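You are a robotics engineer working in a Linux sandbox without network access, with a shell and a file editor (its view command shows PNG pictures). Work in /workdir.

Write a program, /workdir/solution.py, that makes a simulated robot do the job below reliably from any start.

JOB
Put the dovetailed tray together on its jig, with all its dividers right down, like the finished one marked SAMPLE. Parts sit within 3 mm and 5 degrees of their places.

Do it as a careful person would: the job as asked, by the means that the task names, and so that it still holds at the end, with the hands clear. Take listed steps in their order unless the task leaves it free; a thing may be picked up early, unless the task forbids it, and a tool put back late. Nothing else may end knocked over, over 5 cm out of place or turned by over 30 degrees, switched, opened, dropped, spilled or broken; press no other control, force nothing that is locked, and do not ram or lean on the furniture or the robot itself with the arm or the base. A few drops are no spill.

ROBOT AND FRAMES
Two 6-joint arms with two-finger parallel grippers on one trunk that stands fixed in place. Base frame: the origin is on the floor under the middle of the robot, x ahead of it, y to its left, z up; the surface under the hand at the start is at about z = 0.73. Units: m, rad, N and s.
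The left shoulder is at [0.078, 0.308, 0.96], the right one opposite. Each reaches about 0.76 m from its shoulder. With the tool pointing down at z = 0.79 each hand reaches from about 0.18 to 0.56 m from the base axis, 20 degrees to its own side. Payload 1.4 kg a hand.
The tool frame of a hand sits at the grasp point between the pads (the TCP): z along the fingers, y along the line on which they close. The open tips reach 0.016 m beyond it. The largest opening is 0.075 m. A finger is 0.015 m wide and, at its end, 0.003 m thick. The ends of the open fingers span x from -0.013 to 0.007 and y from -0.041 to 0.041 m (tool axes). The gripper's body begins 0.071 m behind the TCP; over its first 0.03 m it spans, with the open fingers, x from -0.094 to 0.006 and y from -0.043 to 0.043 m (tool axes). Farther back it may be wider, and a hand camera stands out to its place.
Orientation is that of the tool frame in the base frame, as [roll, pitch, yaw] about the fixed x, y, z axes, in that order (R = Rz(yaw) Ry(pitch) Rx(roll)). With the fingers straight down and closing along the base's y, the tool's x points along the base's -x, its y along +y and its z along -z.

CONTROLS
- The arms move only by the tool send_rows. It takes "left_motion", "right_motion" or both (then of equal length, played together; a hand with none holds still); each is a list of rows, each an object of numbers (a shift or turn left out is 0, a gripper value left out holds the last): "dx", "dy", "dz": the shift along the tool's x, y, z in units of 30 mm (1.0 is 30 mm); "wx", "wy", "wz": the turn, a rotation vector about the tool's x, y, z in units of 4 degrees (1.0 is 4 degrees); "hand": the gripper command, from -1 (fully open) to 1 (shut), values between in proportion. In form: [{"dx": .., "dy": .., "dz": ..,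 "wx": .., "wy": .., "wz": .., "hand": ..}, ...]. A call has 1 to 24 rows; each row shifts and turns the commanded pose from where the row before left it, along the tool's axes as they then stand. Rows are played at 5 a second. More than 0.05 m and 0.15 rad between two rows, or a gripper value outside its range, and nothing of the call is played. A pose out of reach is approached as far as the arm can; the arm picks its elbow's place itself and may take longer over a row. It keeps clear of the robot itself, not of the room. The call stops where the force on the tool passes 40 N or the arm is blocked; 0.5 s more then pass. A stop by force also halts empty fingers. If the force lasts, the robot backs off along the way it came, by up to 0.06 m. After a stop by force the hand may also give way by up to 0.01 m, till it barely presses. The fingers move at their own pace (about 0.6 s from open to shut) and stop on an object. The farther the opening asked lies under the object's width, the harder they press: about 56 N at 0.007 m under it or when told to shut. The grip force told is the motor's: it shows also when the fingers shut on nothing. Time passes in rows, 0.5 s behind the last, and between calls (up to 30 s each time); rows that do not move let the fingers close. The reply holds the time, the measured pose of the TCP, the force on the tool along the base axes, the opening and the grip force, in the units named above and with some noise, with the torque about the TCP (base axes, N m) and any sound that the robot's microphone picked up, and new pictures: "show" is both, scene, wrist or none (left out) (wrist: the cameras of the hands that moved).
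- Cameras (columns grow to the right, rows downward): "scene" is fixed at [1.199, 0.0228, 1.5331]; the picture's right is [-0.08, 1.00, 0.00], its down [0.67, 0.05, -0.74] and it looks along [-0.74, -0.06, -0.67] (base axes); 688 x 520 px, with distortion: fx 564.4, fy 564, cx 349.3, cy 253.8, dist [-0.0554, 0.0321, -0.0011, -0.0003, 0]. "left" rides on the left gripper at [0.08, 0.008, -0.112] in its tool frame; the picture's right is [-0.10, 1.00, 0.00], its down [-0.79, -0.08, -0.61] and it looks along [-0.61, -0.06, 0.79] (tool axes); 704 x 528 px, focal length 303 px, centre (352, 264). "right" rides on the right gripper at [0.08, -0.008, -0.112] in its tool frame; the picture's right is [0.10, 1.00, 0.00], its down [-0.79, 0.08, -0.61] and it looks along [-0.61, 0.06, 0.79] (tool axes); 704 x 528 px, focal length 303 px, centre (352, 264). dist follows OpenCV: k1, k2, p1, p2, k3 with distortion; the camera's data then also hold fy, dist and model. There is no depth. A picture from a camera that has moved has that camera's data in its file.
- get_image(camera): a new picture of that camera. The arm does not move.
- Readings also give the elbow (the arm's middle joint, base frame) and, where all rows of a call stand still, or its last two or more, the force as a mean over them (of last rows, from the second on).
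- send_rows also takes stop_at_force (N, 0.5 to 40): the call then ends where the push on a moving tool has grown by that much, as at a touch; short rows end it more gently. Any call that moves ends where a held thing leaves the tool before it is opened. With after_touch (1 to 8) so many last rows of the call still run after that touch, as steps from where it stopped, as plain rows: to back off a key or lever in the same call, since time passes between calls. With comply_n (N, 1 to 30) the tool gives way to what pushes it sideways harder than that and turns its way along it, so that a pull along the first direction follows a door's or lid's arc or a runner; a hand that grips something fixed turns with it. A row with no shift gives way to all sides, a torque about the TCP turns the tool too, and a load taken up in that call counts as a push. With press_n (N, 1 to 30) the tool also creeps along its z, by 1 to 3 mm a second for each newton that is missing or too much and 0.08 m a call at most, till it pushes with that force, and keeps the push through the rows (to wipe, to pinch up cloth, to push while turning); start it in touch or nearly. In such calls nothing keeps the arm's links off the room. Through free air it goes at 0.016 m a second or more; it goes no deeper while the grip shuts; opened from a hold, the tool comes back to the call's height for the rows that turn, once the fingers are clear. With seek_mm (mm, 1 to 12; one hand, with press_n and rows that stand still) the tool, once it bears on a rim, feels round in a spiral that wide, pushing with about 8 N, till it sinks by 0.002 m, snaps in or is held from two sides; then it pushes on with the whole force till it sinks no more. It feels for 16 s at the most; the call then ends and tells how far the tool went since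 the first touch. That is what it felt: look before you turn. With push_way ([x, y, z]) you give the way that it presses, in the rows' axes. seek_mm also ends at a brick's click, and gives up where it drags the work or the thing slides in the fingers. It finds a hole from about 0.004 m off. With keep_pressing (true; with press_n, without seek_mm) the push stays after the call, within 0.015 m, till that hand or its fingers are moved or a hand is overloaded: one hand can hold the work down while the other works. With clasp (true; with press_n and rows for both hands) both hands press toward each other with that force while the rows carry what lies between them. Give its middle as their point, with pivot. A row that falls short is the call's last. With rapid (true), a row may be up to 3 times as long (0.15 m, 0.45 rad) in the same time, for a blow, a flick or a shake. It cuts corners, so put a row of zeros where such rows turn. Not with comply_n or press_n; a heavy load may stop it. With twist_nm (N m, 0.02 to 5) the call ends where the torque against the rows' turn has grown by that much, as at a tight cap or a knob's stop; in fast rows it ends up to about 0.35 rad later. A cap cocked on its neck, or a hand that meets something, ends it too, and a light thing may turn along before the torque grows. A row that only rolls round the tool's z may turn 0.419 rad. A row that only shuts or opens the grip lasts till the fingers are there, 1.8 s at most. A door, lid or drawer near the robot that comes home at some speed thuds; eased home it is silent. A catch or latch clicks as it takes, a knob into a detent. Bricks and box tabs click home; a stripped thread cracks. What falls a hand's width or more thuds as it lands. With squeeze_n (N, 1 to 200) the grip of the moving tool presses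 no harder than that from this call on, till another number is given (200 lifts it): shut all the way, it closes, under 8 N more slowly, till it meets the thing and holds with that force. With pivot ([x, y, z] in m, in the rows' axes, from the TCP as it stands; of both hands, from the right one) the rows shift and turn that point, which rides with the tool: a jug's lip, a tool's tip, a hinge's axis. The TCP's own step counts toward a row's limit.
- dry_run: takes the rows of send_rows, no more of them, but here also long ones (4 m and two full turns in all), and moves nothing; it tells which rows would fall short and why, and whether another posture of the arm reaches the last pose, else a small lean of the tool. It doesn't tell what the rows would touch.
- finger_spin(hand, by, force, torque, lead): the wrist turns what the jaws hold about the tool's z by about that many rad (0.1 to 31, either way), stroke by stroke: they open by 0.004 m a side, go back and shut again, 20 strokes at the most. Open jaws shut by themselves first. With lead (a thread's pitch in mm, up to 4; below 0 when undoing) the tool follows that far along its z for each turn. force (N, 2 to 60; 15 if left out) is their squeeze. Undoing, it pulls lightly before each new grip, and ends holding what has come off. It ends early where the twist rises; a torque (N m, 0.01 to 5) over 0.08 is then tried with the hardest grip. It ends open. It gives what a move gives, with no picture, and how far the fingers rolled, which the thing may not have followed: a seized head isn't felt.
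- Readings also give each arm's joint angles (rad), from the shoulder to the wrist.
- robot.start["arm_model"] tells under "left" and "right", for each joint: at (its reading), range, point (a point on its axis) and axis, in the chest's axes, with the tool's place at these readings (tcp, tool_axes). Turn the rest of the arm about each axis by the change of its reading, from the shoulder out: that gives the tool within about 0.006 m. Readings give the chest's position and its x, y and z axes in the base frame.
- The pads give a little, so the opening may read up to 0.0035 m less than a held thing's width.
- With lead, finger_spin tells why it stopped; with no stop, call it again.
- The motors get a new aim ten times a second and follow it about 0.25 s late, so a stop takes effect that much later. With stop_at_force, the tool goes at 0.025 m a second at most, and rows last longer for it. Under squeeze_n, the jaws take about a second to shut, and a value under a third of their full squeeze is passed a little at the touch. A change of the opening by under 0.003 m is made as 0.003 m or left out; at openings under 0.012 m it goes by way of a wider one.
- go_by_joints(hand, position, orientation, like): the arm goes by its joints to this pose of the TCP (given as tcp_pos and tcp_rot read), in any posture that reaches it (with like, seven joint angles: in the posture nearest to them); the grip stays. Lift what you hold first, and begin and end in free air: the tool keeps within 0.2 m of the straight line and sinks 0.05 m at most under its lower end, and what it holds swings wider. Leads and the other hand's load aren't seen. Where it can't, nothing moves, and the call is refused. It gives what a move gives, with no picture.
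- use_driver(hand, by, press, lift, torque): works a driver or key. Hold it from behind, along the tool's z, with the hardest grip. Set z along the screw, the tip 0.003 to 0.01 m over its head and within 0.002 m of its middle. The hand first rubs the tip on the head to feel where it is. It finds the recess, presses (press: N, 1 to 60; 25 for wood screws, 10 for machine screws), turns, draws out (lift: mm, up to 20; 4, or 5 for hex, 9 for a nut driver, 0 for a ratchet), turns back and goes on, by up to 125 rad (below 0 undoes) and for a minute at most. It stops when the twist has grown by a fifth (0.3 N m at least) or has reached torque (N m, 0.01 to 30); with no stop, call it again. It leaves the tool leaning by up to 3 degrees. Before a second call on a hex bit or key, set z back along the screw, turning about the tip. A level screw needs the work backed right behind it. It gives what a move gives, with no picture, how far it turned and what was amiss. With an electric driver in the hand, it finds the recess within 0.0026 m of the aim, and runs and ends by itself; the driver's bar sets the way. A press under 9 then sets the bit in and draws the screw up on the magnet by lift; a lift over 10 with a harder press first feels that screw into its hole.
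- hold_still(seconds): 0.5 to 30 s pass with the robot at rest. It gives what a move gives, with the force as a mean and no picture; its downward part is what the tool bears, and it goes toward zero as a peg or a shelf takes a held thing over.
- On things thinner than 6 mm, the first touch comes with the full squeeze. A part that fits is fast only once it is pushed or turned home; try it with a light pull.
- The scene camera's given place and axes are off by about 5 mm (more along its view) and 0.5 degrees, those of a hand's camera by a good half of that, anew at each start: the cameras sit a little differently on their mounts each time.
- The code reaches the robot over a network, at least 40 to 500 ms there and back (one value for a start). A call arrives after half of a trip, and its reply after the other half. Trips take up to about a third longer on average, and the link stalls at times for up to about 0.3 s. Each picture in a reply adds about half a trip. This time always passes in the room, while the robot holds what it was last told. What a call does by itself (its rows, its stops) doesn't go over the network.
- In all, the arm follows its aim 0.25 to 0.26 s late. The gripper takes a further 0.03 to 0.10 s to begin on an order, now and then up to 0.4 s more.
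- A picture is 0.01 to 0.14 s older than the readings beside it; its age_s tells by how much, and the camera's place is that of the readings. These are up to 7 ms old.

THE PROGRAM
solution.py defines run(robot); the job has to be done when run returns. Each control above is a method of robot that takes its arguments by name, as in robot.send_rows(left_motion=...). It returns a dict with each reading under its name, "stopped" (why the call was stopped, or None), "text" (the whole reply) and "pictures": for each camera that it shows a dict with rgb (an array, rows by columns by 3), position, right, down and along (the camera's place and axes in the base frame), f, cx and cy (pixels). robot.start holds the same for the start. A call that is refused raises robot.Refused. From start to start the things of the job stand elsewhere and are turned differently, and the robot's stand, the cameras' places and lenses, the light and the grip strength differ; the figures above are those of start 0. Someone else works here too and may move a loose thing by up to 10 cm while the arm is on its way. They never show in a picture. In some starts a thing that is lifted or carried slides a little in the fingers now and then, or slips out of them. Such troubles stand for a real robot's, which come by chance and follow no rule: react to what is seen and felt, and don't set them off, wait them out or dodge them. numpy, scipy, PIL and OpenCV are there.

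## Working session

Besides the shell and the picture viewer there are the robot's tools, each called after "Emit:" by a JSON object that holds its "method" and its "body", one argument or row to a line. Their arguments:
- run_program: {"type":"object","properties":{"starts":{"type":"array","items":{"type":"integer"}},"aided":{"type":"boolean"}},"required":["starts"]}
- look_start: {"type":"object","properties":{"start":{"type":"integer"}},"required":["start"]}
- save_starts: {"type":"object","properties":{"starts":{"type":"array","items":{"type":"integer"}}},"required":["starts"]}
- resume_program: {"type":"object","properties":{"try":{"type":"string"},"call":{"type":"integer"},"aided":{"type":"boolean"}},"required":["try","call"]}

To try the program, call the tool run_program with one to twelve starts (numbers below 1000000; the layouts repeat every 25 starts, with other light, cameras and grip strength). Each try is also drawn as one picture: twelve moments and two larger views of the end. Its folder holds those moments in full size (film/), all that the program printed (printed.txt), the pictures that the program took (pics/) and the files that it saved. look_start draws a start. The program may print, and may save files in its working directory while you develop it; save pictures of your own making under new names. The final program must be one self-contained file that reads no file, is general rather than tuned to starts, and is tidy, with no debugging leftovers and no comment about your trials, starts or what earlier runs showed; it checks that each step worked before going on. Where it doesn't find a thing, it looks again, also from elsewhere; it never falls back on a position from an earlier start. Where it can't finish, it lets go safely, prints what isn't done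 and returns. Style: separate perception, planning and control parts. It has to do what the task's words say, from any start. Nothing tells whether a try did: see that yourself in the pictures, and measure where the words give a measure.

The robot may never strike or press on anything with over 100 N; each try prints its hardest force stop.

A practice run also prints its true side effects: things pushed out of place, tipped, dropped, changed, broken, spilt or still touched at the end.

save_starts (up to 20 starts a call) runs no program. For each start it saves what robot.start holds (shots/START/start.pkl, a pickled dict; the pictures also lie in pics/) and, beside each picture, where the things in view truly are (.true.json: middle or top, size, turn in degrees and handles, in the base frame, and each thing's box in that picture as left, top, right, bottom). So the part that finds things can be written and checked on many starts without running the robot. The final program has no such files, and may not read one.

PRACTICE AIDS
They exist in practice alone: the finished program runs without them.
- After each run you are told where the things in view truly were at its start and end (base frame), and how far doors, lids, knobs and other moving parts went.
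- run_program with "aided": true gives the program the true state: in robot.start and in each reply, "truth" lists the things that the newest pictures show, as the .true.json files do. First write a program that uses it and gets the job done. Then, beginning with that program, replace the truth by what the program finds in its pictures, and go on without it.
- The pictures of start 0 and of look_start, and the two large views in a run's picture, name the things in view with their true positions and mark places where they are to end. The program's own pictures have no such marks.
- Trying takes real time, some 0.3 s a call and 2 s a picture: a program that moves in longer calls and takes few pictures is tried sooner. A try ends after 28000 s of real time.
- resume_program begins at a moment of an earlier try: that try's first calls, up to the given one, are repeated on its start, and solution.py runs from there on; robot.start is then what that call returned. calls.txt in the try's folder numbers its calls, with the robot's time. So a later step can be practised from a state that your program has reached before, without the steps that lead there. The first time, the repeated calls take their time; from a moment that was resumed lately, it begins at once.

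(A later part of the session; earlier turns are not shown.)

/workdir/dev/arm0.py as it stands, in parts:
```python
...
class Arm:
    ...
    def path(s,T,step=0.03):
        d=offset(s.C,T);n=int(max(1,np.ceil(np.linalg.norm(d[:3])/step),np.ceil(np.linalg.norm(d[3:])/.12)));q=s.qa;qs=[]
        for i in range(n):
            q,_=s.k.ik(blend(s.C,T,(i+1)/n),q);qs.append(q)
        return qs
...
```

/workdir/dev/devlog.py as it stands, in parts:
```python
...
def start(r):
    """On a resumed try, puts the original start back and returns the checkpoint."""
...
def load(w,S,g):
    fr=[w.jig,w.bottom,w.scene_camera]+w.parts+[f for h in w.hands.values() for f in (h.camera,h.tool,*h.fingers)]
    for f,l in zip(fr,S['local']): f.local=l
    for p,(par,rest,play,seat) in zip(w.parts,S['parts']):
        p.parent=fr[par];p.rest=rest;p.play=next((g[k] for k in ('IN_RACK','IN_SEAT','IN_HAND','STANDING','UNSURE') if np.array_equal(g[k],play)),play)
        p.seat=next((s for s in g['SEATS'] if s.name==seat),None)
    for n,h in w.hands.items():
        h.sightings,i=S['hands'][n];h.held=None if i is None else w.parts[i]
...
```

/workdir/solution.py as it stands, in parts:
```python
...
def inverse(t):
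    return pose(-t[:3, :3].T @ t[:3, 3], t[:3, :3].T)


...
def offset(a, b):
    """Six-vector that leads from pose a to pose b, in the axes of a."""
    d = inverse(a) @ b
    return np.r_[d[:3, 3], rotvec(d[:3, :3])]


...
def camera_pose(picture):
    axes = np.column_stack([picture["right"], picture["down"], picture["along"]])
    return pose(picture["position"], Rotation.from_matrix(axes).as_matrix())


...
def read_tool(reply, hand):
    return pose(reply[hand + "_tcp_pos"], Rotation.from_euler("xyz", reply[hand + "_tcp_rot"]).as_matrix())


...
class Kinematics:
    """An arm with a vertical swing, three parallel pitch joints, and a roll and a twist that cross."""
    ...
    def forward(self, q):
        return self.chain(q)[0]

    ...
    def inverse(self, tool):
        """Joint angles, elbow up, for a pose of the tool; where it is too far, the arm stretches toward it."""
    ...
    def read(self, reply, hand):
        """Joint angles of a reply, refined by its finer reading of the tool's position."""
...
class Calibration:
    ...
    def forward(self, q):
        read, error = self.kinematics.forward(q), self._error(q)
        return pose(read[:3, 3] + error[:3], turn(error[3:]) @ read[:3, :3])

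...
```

```bash
cd /workdir && cat dev/devlog.py dev/o.sh dev/l.sh dev/s.sh dev/v.py dev/names.py; ls; ls runs
```

```text
import pickle,os,time,traceback,numpy as np
ON=False;N=0;LOG=[];robot=None;T0=time.time();TRUTH=[];JIG=None;CK=None;SNAP=None
def start(r):
    """On a resumed try, puts the original start back and returns the checkpoint."""
    global ON,robot,CK,NOW,JIG
    ON=True;robot=r;os.makedirs('dbg',exist_ok=True);CK=None
    if r.start['clock']>1:
        path=open('/workdir/dev/resume.txt').read().strip()
        NOW=r.start;CK=pickle.load(open(path,'rb'));r.start=pickle.load(open(os.path.dirname(path)+'/start.pkl','rb'))
    pickle.dump(r.start,open('start.pkl','wb'))
    th=things(r.start.get('truth'))
    s=[t['centre'] for t in th if t['name']=='tray side']
    if s: JIG=np.array([s[0][0]-.03,max(c[1] for c in s)-.34,.75])
def things(t):
    if not t: return []
    if isinstance(t,dict): t=t['things'] if 'things' in t else [x for v in t.values() for x in things(v)]
    return t
def truth(reply):
    global TRUTH
    if N==0: say('keys',list(reply))
    try:
        t=things(reply.get('truth'))
        if t: TRUTH=t
    except Exception: say(traceback.format_exc())
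def state(w):
    fr=[w.jig,w.bottom,w.scene_camera]+w.parts+[f for h in w.hands.values() for f in (h.camera,h.tool,*h.fingers)]
    return dict(local=[f.local for f in fr],parts=[(fr.index(p.parent),p.rest,p.play,p.seat and p.seat.name) for p in w.parts],
                hands={n:(h.sightings,w.parts.index(h.held) if h.held else None) for n,h in w.hands.items()})
def load(w,S,g):
    fr=[w.jig,w.bottom,w.scene_camera]+w.parts+[f for h in w.hands.values() for f in (h.camera,h.tool,*h.fingers)]
    for f,l in zip(fr,S['local']): f.local=l
    for p,(par,rest,play,seat) in zip(w.parts,S['parts']):
        p.parent=fr[par];p.rest=rest;p.play=next((g[k] for k in ('IN_RACK','IN_SEAT','IN_HAND','STANDING','UNSURE') if np.array_equal(g[k],play)),play)
        p.seat=next((s for s in g['SEATS'] if s.name==seat),None)
    for n,h in w.hands.items():
        h.sightings,i=S['hands'][n];h.held=None if i is None else w.parts[i]
def pack(p):
    import cv2
    return p and {**{k:v for k,v in p.items() if k!='rgb'},'rgb':cv2.imencode('.jpg',np.asarray(p['rgb']),[1,96,cv2.IMWRITE_JPEG_SAMPLING_FACTOR,cv2.IMWRITE_JPEG_SAMPLING_FACTOR_444])[1]}
def unpack(p):
    import cv2
    return p and {**p,'rgb':cv2.imdecode(p['rgb'],1)}
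def snapshot(w,name,picture,overview,doubted):
    global SNAP
    if ON: SNAP=dict(state=state(w),name=name,picture=pack(picture),overview=pack(overview),doubted=w.parts.index(doubted) if doubted else None,truth=TRUTH,jig=JIG)
def save(job,g,tag):
    S=dict(state=state(job.world),pilots={n:(p.parked,p.arm.aim,p.arm.q,p.arm.opening,p.arm.friction.__dict__,{k:v for k,v in p.arm.calibration.__dict__.items() if k!='kinematics'}) for n,p in job.pilots.items()})
    pickle.dump(S,open(f'ck_{tag}.pkl','wb'));say(f'CHECKPOINT {tag} t={max(p.arm.reply["clock"] for p in job.pilots.values()):.1f} real={time.time()-T0:.0f}')
def restore(job,g):
    if not CK: return False
    load(job.world,CK['state'],g)
    for n,p in job.pilots.items():
        a=p.arm;p.parked,a.aim,a.q,a.opening,f,c=CK['pilots'][n];a.friction.__dict__.update(f);a.calibration.__dict__.update(c)
    p.update();return True
def say(*a):
    if ON=='print': print(*a)
    elif ON:
        with open('dev.txt','a') as f: print(*a,file=f)
def vec(v,k=(1000,1000,1000,57.3,57.3,57.3)): return '['+' '.join(f'{x*y:.1f}' for x,y in zip(v,k))+']'
def mr(v): return '['+' '.join(f'{x*1000:.0f}' for x in v)+']'
def log(*a):
    if ON: LOG.append(a)
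def error(w,part,TRUTH,JIG):
    """estimate minus truth, in the part's axes: centre (mm), yaw (deg); then estimated and true tilt"""
    if JIG is None or not part: return None
    P=np.linalg.inv(w.jig.world)@part.world;c=(P@np.r_[(part.shape.low+part.shape.high)/2,1])[:3]
    ts=[t for t in TRUTH if t['name'].endswith(part.kind.name)]
    if not ts: return None
    t=min(ts,key=lambda t:np.linalg.norm(np.array(t['centre'])-JIG-c))
    d=P[:3,:3].T@(c-(np.array(t['centre'])-JIG));yaw=(np.degrees(np.arctan2(P[1,0],P[0,0]))-t['yaw']+45)%90-45
    return np.r_[d*1000,yaw,np.degrees(np.arccos(min(1,P[2,2]))),t.get('tilt',0)]
def looked(p,ev,part,surprise,g):
    w=p.world;s=f"  pic {N} t={p.arm.reply['clock']:.0f} {ev.support(*w.resting()):.2f}/{ev.amount(*w.resting()):.0f} surprise {vec(surprise)}"
    if part:
        s+=f" part {ev.support(part):.2f}/{ev.amount(part):.0f} {vec(g['offset'](part.rest,part.local))}"
        try:
            e=error(w,part,TRUTH,JIG)
            if e is not None: s+=' ERR '+vec(e,[1]*6)
        except Exception: say(traceback.format_exc())
    say(s);log("look",p.name,p.arm.q.copy(),p.hand.tool.world,N)
def seen(name,views,ev,tag):
    global N,LAST,SNAP
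    if not ON: return
    N+=1;out=[];i=0
    for view,o in zip(views,ev.outlines):
        _,uv,_,_=view.locate(o.bodies,o.owner,o.points,o.tangents)
        out.append((pack({'rgb':view.rgb})['rgb'] if SNAP is None or len(out) else None,uv.astype('f4'),ev.found[i:i+len(uv)]));i+=len(uv)
    LAST=dict(SNAP or {},views=out);SNAP=None
    if ON is True: pickle.dump(LAST,open(f'dbg/{N:03d}.pkl','wb'))
    if tag: say(f'  pic {N} {name} {tag} {ev.support(*ev.outlines[0].bodies):.2f}')
def crash():
    say('!! CRASH',traceback.format_exc());print('crash',traceback.format_exc()[-300:])
def end():
    if ON: pickle.dump(LOG,open('log.pkl','wb'))
#!/bin/bash
# o.sh RUN... : one line per leg
for r in "$@"; do echo "## $r $(grep CHECK /workdir/runs/$r/dev.txt | tail -1)"; grep -E "^==|land:|!!|check|STOP|lost|crept" /workdir/runs/$r/dev.txt | awk '/^==/{if(h)print h, n, c; h=$2" "$3" "$4" "$5" "$6; sub(/ cost.*/,"",h); n=0;c=""} /land:/{n++} /landing again/{c=c"A";next} /crept/{c=c"c";next} /moved/{c=c"M";next} /!!|STOP|lost/{c=c" |"$0} END{print h,n,c}' | sed 's/  */ /g; s/divider //; s/set down/down/' | cut -c1-200 | paste -sd';' ; done
#!/bin/bash
# l.sh RUN 'part pattern' : compact landing log of a leg
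d=/workdir/runs/$1
awk -v pat="$2" '/^==/{f=($0 ~ pat)} f' $d/dev.txt | grep -E "^==|pic|land:|check|work in|drag|crept|STOP|lost|!!|gripped" | sed -E 's/  pic ([0-9]+) t=[0-9]+ ([0-9.]+)\/[0-9]+ surprise \[[^]]*\]/#\1 \2/; s/ part / /; s/  land: lat/  L/; s/roll/r/; s/0\.0/0/g' | awk '/^#/{if(p)print p; p=$0; next} /^  L/{print p $0; p=""; next} {if(p)print p; p=""; print}' | cut -c1-170
#!/bin/bash
# s.sh RUN N : last N key lines
d=/workdir/runs/$1; [ -d $d ] || d=$(ls -d /workdir/runs/$1* | head -1)
grep -E "CHECK|==|land:|check|work in|STOP|lost|!!" $d/dev.txt | cut -c1-150 | sed 's/  land: lat//; s/roll/r/' | tail -${2:-30}
"""v.py RUN cols scale n1 n2 ... -> pics/a.png ; n followed by s shows the scene view (cropped)"""
import sys,pickle,glob,cv2,numpy as np
from mont import mont
def render(D,k,s,label):
    j,uv,found=D['views'][k];im=cv2.imdecode(D['picture']['rgb'] if j is None else j,1)
    if k:
        c=np.clip(np.median(uv,axis=0) if len(uv) else [350,330],[118,88],[688-118,520-88]).astype(int)
        im=im[c[1]-88:c[1]+88,c[0]-117:c[0]+117];uv=uv-(c-[117,88]);s*=3
    im=cv2.resize((255*(im/255.)**.75).astype('uint8'),None,fx=s,fy=s,interpolation=cv2.INTER_CUBIC)
    for (u,v),c in zip(uv,found): cv2.circle(im,(int(((u+.5)*s-.5)*8),int(((v+.5)*s-.5)*8)),6 if s>1.3 else 3,(0,255,0) if c else (255,0,0),-1,cv2.LINE_AA,3)
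    cv2.putText(im,label,(4,16),0,.5,(255,0,0),1,cv2.LINE_AA);return im
if __name__=='__main__':
    run=glob.glob(f'/workdir/runs/{sys.argv[1]}')[0] if glob.glob(f'/workdir/runs/{sys.argv[1]}') else glob.glob(f'/workdir/runs/{sys.argv[1]}*')[0];s=float(sys.argv[3]);ims=[]
    for n in sys.argv[4:]:
        k=int(n.endswith('s'));n=int(n.rstrip('s'))
        f=f'{run}/dbg/{n:03d}.pkl' if n>0 else sorted(glob.glob(run+'/dbg/*.pkl'))[n]
        ims.append(render(pickle.load(open(f,'rb')),k,s,f[-7:-4]))
    mont(ims,'/workdir/pics/a.png',int(sys.argv[2]))
"""crude undefined-name check of solution.py"""
import ast,builtins,symtable
src=open('/workdir/solution.py').read();top=symtable.symtable(src,'s','exec')
known={s.get_name() for s in top.get_symbols() if s.is_assigned() or s.is_imported() or s.is_namespace()}|set(dir(builtins))
used=set()
def walk(t):
    for s in t.get_symbols():
        if s.is_referenced() and (s.is_global() or t is top):
            used.add(s.get_name())
            if s.get_name() not in known: print('undefined',s.get_name(),'in',t.get_name())
    for c in t.get_children(): walk(c)
walk(top);print('unused globals',sorted(known-set(dir(builtins))-used))
tree=ast.parse(src);attrs={n.attr for n in ast.walk(tree) if isinstance(n,ast.Attribute) and isinstance(n.ctx,ast.Load)}
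print('unused methods',[f.name for c in ast.walk(tree) if isinstance(c,ast.ClassDef) for f in c.body if isinstance(f,ast.FunctionDef) and f.name not in attrs and not f.name.startswith('__')])
build.py
dev
pics
runs
shots
solution.py
src
src_v1
start0
003_start3
004_start3
005_start0
006_start0
006_start1
007_start3
008_start3
009_start3
010_start3
010_start5
011_start5
012_start0
012_start14
012_start2
012_start3
012_start6
012_start9
013_start14
013_start2
014_start25
014_start28
014_start30
014_start34
```

```bash
cd /workdir && cat > dev/creep.py <<'E'
import sys,pickle,glob,numpy as np
sys.path.insert(0,'/workdir/dev');sys.path.insert(0,'/workdir')
import solution as S
for run in sys.argv[1:]:
    d=f'/workdir/runs/{run}';st=pickle.load(open(d+'/start.pkl','rb'));L=pickle.load(open(d+'/log.pkl','rb'))
    K={h:S.Kinematics(st,h) for h in S.HANDS};mount={h:S.inverse(S.camera_pose(st['pictures'][h]))@S.read_tool(st,h) for h in S.HANDS}
    last={};out=[]
    for e in L:
        if e[0]=='play': last[e[1]]=e[4]
        elif e[0]=='look':
            D=pickle.load(open(f'{d}/dbg/{e[4]:03d}.pkl','rb'));h=e[1]
            if 'picture' not in D: continue
            q=K[h].inverse(S.camera_pose(D['picture'])@mount[h]);q0=K[h].read(last[h],h)
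            out.append(np.r_[(q-q0)*1000,np.linalg.norm(S.offset(K[h].forward(q),K[h].forward(q0))[:3])*1000,e[4]])
    out=np.array(out);np.set_printoptions(precision=2,suppress=True,linewidth=200)
    print(run,len(out),'median',np.median(out,0),'mad',np.median(np.abs(out-np.median(out,0)),0));print(np.percentile(out[:,6],[50,75,90,95,100]));print(out[out[:,6]>1.5])
print({k:v for k,v in D['picture'].items() if k!='rgb'})
E
python dev/creep.py 014_start34 014_start30 014_start25
```

```text
014_start34 234 median [ -0.06   0.04   1.07  -2.07  -0.73   0.28   0.41 119.5 ] mad [ 0.25  0.51  0.75  0.82  0.54  0.43  0.12 58.5 ]
[0.41 0.54 0.71 0.89 2.85]
[[ -0.02   0.27   0.91  -7.76  -0.25   0.04   1.62  44.  ]
 [ -0.26   6.1   -0.03  -1.73   2.03   1.52   2.85  55.  ]
 [  0.2    0.32  -5.16   1.28  -0.84   0.58   1.59  83.  ]
 [  0.38   3.48   0.28  -1.73   0.66   0.26   1.83 116.  ]]
014_start30 140 median [-0.17 -0.25  1.95 -2.52 -0.77 -0.09  0.45 72.5 ] mad [ 0.2   1.04  1.59  1.76  0.74  1.1   0.12 35.  ]
[0.45 0.6  0.8  0.86 3.18]
[[ -0.75 -11.13   9.09  -7.63  -0.7    1.38   3.18  75.  ]
 [ -0.44   0.21  -9.37   9.06  -2.99  -2.18   2.27 100.  ]]
014_start25 123 median [ 0.11  0.6  -0.53  0.24 -0.09  0.1   0.43 64.  ] mad [ 0.29  0.9   1.36  1.31  0.48  0.66  0.13 31.  ]
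[0.43 0.57 0.74 1.1  2.25]
[[ -0.7   -0.73   0.22   7.14  -1.05  -2.47   1.55  31.  ]
 [  0.29   0.71   5.35  -1.62   0.18  -0.07   2.25  59.  ]
 [ -0.75  -3.23  -1.13   3.27  -1.57   2.45   2.    85.  ]
 [  0.03   0.84  -0.96  -5.82   0.15   0.27   1.59 111.  ]]
{'position': array([ 0.41, -0.15,  0.94]), 'right': array([-0.1 ,  0.99, -0.04]), 'down': array([0.55, 0.09, 0.83]), 'along': array([ 0.83,  0.06, -0.56]), 'f': 302.8, 'cx': 352.0, 'cy': 264.0, 'age_s': 0.032}
```

```bash
cd /workdir && bash dev/o.sh 013_start2 013_start14 014_start25 014_start28 014_start30 014_start34; ls runs/014_start34 | head -30; cat runs/014_start34/printed.txt; grep -h "check\|review" runs/014_start*/dev.txt | grep -B1 check | grep -v "^--" | paste - - | sed 's/  */ /g' | cut -c1-150
```

```text
## 013_start2 CHECKPOINT 9 t=730.1 real=1763
down left 2 ;far side right 7 MM;near side left 9 M;down right 3 M;right end right 27 AAAAA;left end right 4 ;far long left 6 M;near long left 6 ;short 1 right 13 A;short 2 right 5 ;short 3 right 7 MM;short 4 right 4 
## 013_start14 CHECKPOINT 9 t=543.8 real=1214
down left 3 ;far side left 9 MM;near side left 4 M;down right 3 ;right end left 9 A;down right 3 ;left end left 5 ;far long left 5 ;near long left 4 ;short 1 left 5 ;short 2 left 5 ;short 3 right 9 A;short 4 right 35 AAAA
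## 014_start25 CHECKPOINT 9 t=513.2 real=1196
down left 3 ;far side right 7 MM;near side left 5 M;down right 2 ;right end right 5 ;left end right 4 ;far long right 4 ;near long left 8 ;short 1 right 4 ;short 2 right 6 ;short 3 right 4 ;short 4 right 5 M
## 014_start28 CHECKPOINT 9 t=500.0 real=1134
down left 3 M;far side right 5 ;near side left 4 M;down right 3 ;right end right 5 ;left end right 7 ;far long left 6 ;near long left 3 ;short 1 right 6 ;short 2 right 5 ;short 3 right 5 ;short 4 right 5 
## 014_start30 CHECKPOINT 9 t=590.9 real=1341
far side left 7 ;near side left 4 ;down right 3 M;right end left 5 ;down right 3 ;left end left 5 ;far long left 4 ;near long left 5 ;short 1 right 6 ;short 2 right 8 ;short 3 right 6 ;short 4 right 5 M | !! trouble it isn't seated;short 4 right 5 
## 014_start34 CHECKPOINT 8 t=626.0 real=1347
down left 3 ;far side left 8 M;near side left 8 M;down right 2 M;right end right 10 ;down right 2 MM;left end left 6 M;far long left 4 ;near long left 5 M;short 1 right 4 ;short 2 right 6 M | !! trouble it isn't seated;short 2 left 4 M;short 3 right 5 M | !! trouble it isn't seated;short 3 left 91 AAAAAAMAAAA | !! trouble it doesn't go in | !! gave up a part is still in the hand
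calls.txt
ck_0.pkl
ck_1.pkl
ck_2.pkl
ck_3.pkl
ck_4.pkl
ck_5.pkl
ck_6.pkl
ck_7.pkl
ck_8.pkl
dbg
dev.txt
film
film.png
log.pkl
pics
printed.txt
solution.py
start.pkl
short divider 2: it isn't seated
short divider 3: it isn't seated
short divider 3: it doesn't go in
Gave up: a part is still in the hand
Not done: short divider 3, short divider 4
 review 114.6/0.84 other 115.4/0.82 [0.2 0.0 -0.1 0.0 -0.1 0.0]	 check [-0.2 0.2 -0.0 -0.1 -0.1 0.2] 0.81
 review -9.2/0.24 other 63.3/0.69 [-0.7 -2.1 1.1 -5.3 -0.2 -0.2]	 check [-1.1 -0.1 0.1 -1.5 -0.3 -0.0] 0.81
 review 53.4/0.78 other 63.8/0.87 [-0.5 -1.3 -0.1 -1.6 -0.2 -0.0]	 check [-0.9 -1.0 -0.1 -1.8 -0.2 -0.0] 0.87
 review 120.1/0.78 other 131.4/0.84 [0.1 -0.1 0.1 -0.1 -0.1 0.0]	 check [-0.4 -0.6 -0.2 -0.0 -0.2 -0.1] 0.84
 review 70.7/0.55 other 71.0/0.55 [0.0 0.0 -0.2 0.0 -0.1 -0.0]	 check [-0.0 0.5 -0.0 0.2 -0.0 0.1] 0.55
 review 82.0/0.71 other 73.2/0.77 [0.1 -0.5 -0.1 -0.8 -0.2 0.1]	 check [-0.2 -0.2 -0.0 0.1 -0.0 -0.0] 0.76
 review 81.3/0.81 other 63.1/0.79 [-0.2 0.6 -0.3 0.8 -0.0 0.0]	 check [0.0 0.1 -0.0 0.0 0.0 0.0] 0.80
 review 58.1/0.82 other 61.6/0.86 [7.1 2.2 11.6 4.6 1.2 0.2]	 check [0.0 0.3 0.0 -0.2 0.0 0.0] 0.82
 review 69.5/0.88 other 62.6/0.89 [-2.2 -1.7 1.2 -2.6 0.3 0.0]	 check [-0.1 -0.5 -0.0 0.3 -0.0 0.0] 0.88
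 review 46.5/0.76 other 40.6/0.76 [0.3 1.3 0.2 2.0 0.1 0.0]	 check [0.0 -0.1 0.0 0.1 -0.0 0.0] 0.76
 review 51.9/0.78 other 54.1/0.79 [1.3 0.2 0.7 0.1 0.3 0.2]	 check [-0.0 0.2 0.0 -0.2 -0.0 0.1] 0.79
 review 45.2/0.76 other 47.2/0.81 [-0.4 4.5 0.7 6.5 0.2 0.1]	 check [-0.0 0.2 0.0 -0.2 -0.0 0.0] 0.77
 review 40.2/0.71 other 48.2/0.80 [-1.8 1.2 1.2 1.9 0.1 0.0]	 check [-1.4 0.2 1.0 2.2 0.1 0.1] 0.80
 review 150.9/0.90 other 158.0/0.90 [0.1 -0.0 -0.1 -0.0 -0.0 0.0]	 check [-0.3 -0.1 -0.0 -0.3 -0.0 0.1] 0.90
 review 81.0/0.80 other 64.3/0.83 [0.5 -1.0 -0.4 -1.2 -0.1 -0.0]	 check [-0.1 -0.2 -0.0 0.1 -0.0 0.0] 0.83
 review 101.8/0.77 other 118.3/0.80 [0.4 -0.6 -0.1 -0.8 -0.2 0.0]	 check [0.4 -0.7 -0.2 -0.6 -0.1 -0.0] 0.84
 review 64.6/0.70 other 67.2/0.71 [-0.4 -0.1 -0.8 -0.2 0.3 0.0]	 check [0.1 -0.2 -0.0 -0.5 0.0 0.1] 0.70
 review 54.5/0.61 other 48.4/0.60 [0.3 -2.0 -0.4 -2.5 -0.2 0.2]	 check [-0.2 -0.4 -0.0 0.4 -0.0 0.1] 0.62
 review 62.7/0.82 other 66.6/0.86 [0.9 -0.5 -0.1 -0.6 0.1 -0.0]	 check [0.2 0.1 -0.0 -0.1 0.0 -0.0] 0.87
 review 95.9/0.82 other 93.3/0.81 [0.6 -0.0 -0.4 0.1 -0.3 -0.1]	 check [-0.1 -0.1 -0.0 0.2 -0.0 -0.1] 0.82
 review 112.0/0.85 other 91.4/0.85 [0.1 -0.2 -0.2 -0.1 -0.3 -0.1]	 check [-0.2 -0.6 -0.0 0.3 -0.0 -0.0] 0.85
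 review 62.6/0.85 other 44.7/0.70 [0.4 -3.4 5.3 -4.8 1.3 0.1]	 check [0.0 -0.2 0.0 0.3 0.0 0.0] 0.87
 review 66.2/0.85 other 38.1/0.60 [0.4 -2.8 4.9 -3.9 1.0 0.1]	 check [0.0 0.2 0.0 0.0 0.0 0.0] 0.84
 review 68.8/0.86 other 67.7/0.85 [0.6 0.0 -0.1 0.0 0.5 0.1]	 check [0.0 -0.2 -0.0 0.3 0.0 0.0] 0.87
 review 57.1/0.82 other 59.6/0.83 [1.0 -0.1 -0.0 -0.1 0.7 -0.0]	 check [0.0 -0.3 -0.0 0.2 -0.0 -0.0] 0.84
 review 115.3/0.69 other 122.4/0.80 [0.7 -0.3 -0.5 -0.1 -0.3 0.1]	 check [0.0 -0.0 -0.0 -0.0 -0.1 -0.0] 0.69
 review 106.6/0.71 other 107.8/0.80 [0.9 -0.3 -1.0 -0.1 -0.4 0.1]	 check [0.1 -0.0 -0.0 -0.0 -0.0 -0.1] 0.71
 review 102.4/0.74 other 97.7/0.89 [0.7 -2.0 -0.4 -2.3 -0.4 -0.0]	 check [-0.0 -0.3 -0.0 0.3 -0.0 -0.0] 0.74
 review 62.3/0.75 other 62.7/0.76 [0.0 -0.0 -0.0 -0.0 -0.0 0.0]	 check [-0.3 -0.1 -0.0 -0.1 0.0 0.1] 0.76
 review 68.7/0.81 other 69.6/0.85 [-0.3 0.1 0.2 0.2 -0.2 -0.2]	 check [-0.1 0.1 -0.0 0.0 -0.0 -0.0] 0.84
 review 96.0/0.80 other 94.9/0.80 [-0.2 0.0 -0.1 0.0 0.2 -0.0]	 check [0.2 0.3 -0.1 0.1 0.0 0.2] 0.80
 review 83.9/0.74 other 77.8/0.77 [0.1 0.0 0.4 -0.2 -0.0 -0.2]	 check [0.0 -0.7 0.0 0.3 -0.0 0.0] 0.75
 review 111.8/0.88 other 109.6/0.87 [0.1 -0.1 -0.0 -0.0 -0.1 -0.0]	 check [-0.1 -0.5 0.0 0.2 -0.0 -0.0] 0.88
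 review 103.2/0.87 other 99.9/0.86 [-0.1 -0.0 0.1 -0.0 -0.1 -0.0]	 check [-0.2 -0.3 -0.0 0.1 -0.0 -0.0] 0.87
 review 48.0/0.93 other 14.3/0.48 [0.1 0.5 8.3 1.8 -0.2 -0.0]	 check [0.0 0.0 0.0 -0.0 -0.0 0.0] 0.91
 review 57.4/0.85 other 43.4/0.72 [2.3 -3.0 4.6 -3.9 2.1 0.2]	 check [0.0 -0.2 0.0 0.2 -0.0 0.0] 0.85
 review 56.2/0.84 other 59.2/0.88 [3.8 0.0 0.1 -0.0 0.3 0.0]	 check [0.0 0.2 0.0 -0.2 0.0 0.0] 0.83
 review 49.6/0.80 other 57.8/0.84 [2.3 1.5 0.2 2.1 0.7 0.0]	 check [3.3 0.1 -0.6 -0.3 0.7 -0.0] 0.87
 review 52.6/0.81 other 55.9/0.80 [0.4 -1.7 0.0 -2.3 0.1 -0.1]	 check [0.0 -0.1 -0.0 0.1 0.0 -0.0] 0.83
 review 149.3/0.84 other 149.3/0.87 [0.1 -0.0 -0.1 -0.0 -0.1 0.0]	 check [0.1 0.1 -0.1 -0.0 -0.0 -0.1] 0.86
 review 78.2/0.54 other 89.4/0.57 [-0.2 -0.4 0.9 -0.8 0.0 -0.1]	 check [0.5 -0.1 -0.0 0.0 0.1 -0.0] 0.62
 review 115.5/0.66 other 115.9/0.66 [0.1 -0.1 0.1 -0.1 0.1 -0.0]	 check [0.2 -0.1 0.0 0.0 0.0 -0.0] 0.66
 review 162.0/0.75 other 197.0/0.82 [-0.0 -1.5 0.0 -1.8 -0.1 0.0]	 check [-0.2 -0.6 -0.3 0.2 -0.1 -0.1] 0.82
 review 96.8/0.81 other 139.9/0.86 [-0.1 0.3 -0.3 0.3 0.1 -0.0]	 check [-0.6 -0.2 -0.6 -0.2 0.0 0.2] 0.80
 review 55.4/0.79 other 57.6/0.80 [-0.4 -0.6 -0.1 -0.9 0.1 0.1]	 check [-0.2 -0.4 -0.0 0.3 -0.0 0.1] 0.79
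 review 81.7/0.62 other 90.5/0.78 [-0.2 0.0 -0.3 0.1 0.1 0.0]	 check [-1.1 0.2 -0.6 0.1 0.1 -0.0] 0.62
 review 47.7/0.68 other 39.9/0.62 [0.5 -0.3 -0.2 -0.0 -0.3 0.2]	 check [0.3 -0.5 -0.0 0.2 0.0 -0.0] 0.69
 review 89.7/0.91 other 83.1/0.89 [-0.3 -0.1 0.2 -0.1 -0.1 -0.0]	 check [-0.2 -0.5 0.0 0.3 -0.0 -0.0] 0.91
 review 108.0/0.83 other 121.4/0.88 [-0.5 -0.0 0.9 -0.2 0.2 -0.0]	 check [-0.1 -0.5 0.6 0.1 0.1 -0.0] 0.88
 review 38.8/0.88 other 34.2/0.73 [4.8 1.3 7.0 1.0 -2.6 0.8]	 check [0.0 -0.0 0.0 0.0 -0.0 -0.0] 0.91
 review 44.7/0.91 other 49.7/0.92 [3.5 1.0 3.1 1.3 1.2 0.2]	 check [4.4 0.2 1.2 2.0 0.8 0.1] 0.92
 review 48.0/0.86 other 48.8/0.87 [2.1 0.1 2.0 -0.2 1.5 0.2]	 check [0.0 0.1 -0.0 -0.1 0.0 0.0] 0.85
 review 46.5/0.84 other 50.5/0.87 [2.7 0.1 1.0 0.2 1.2 0.1]	 check [4.3 -0.1 1.3 0.0 1.3 -0.1] 0.86
```

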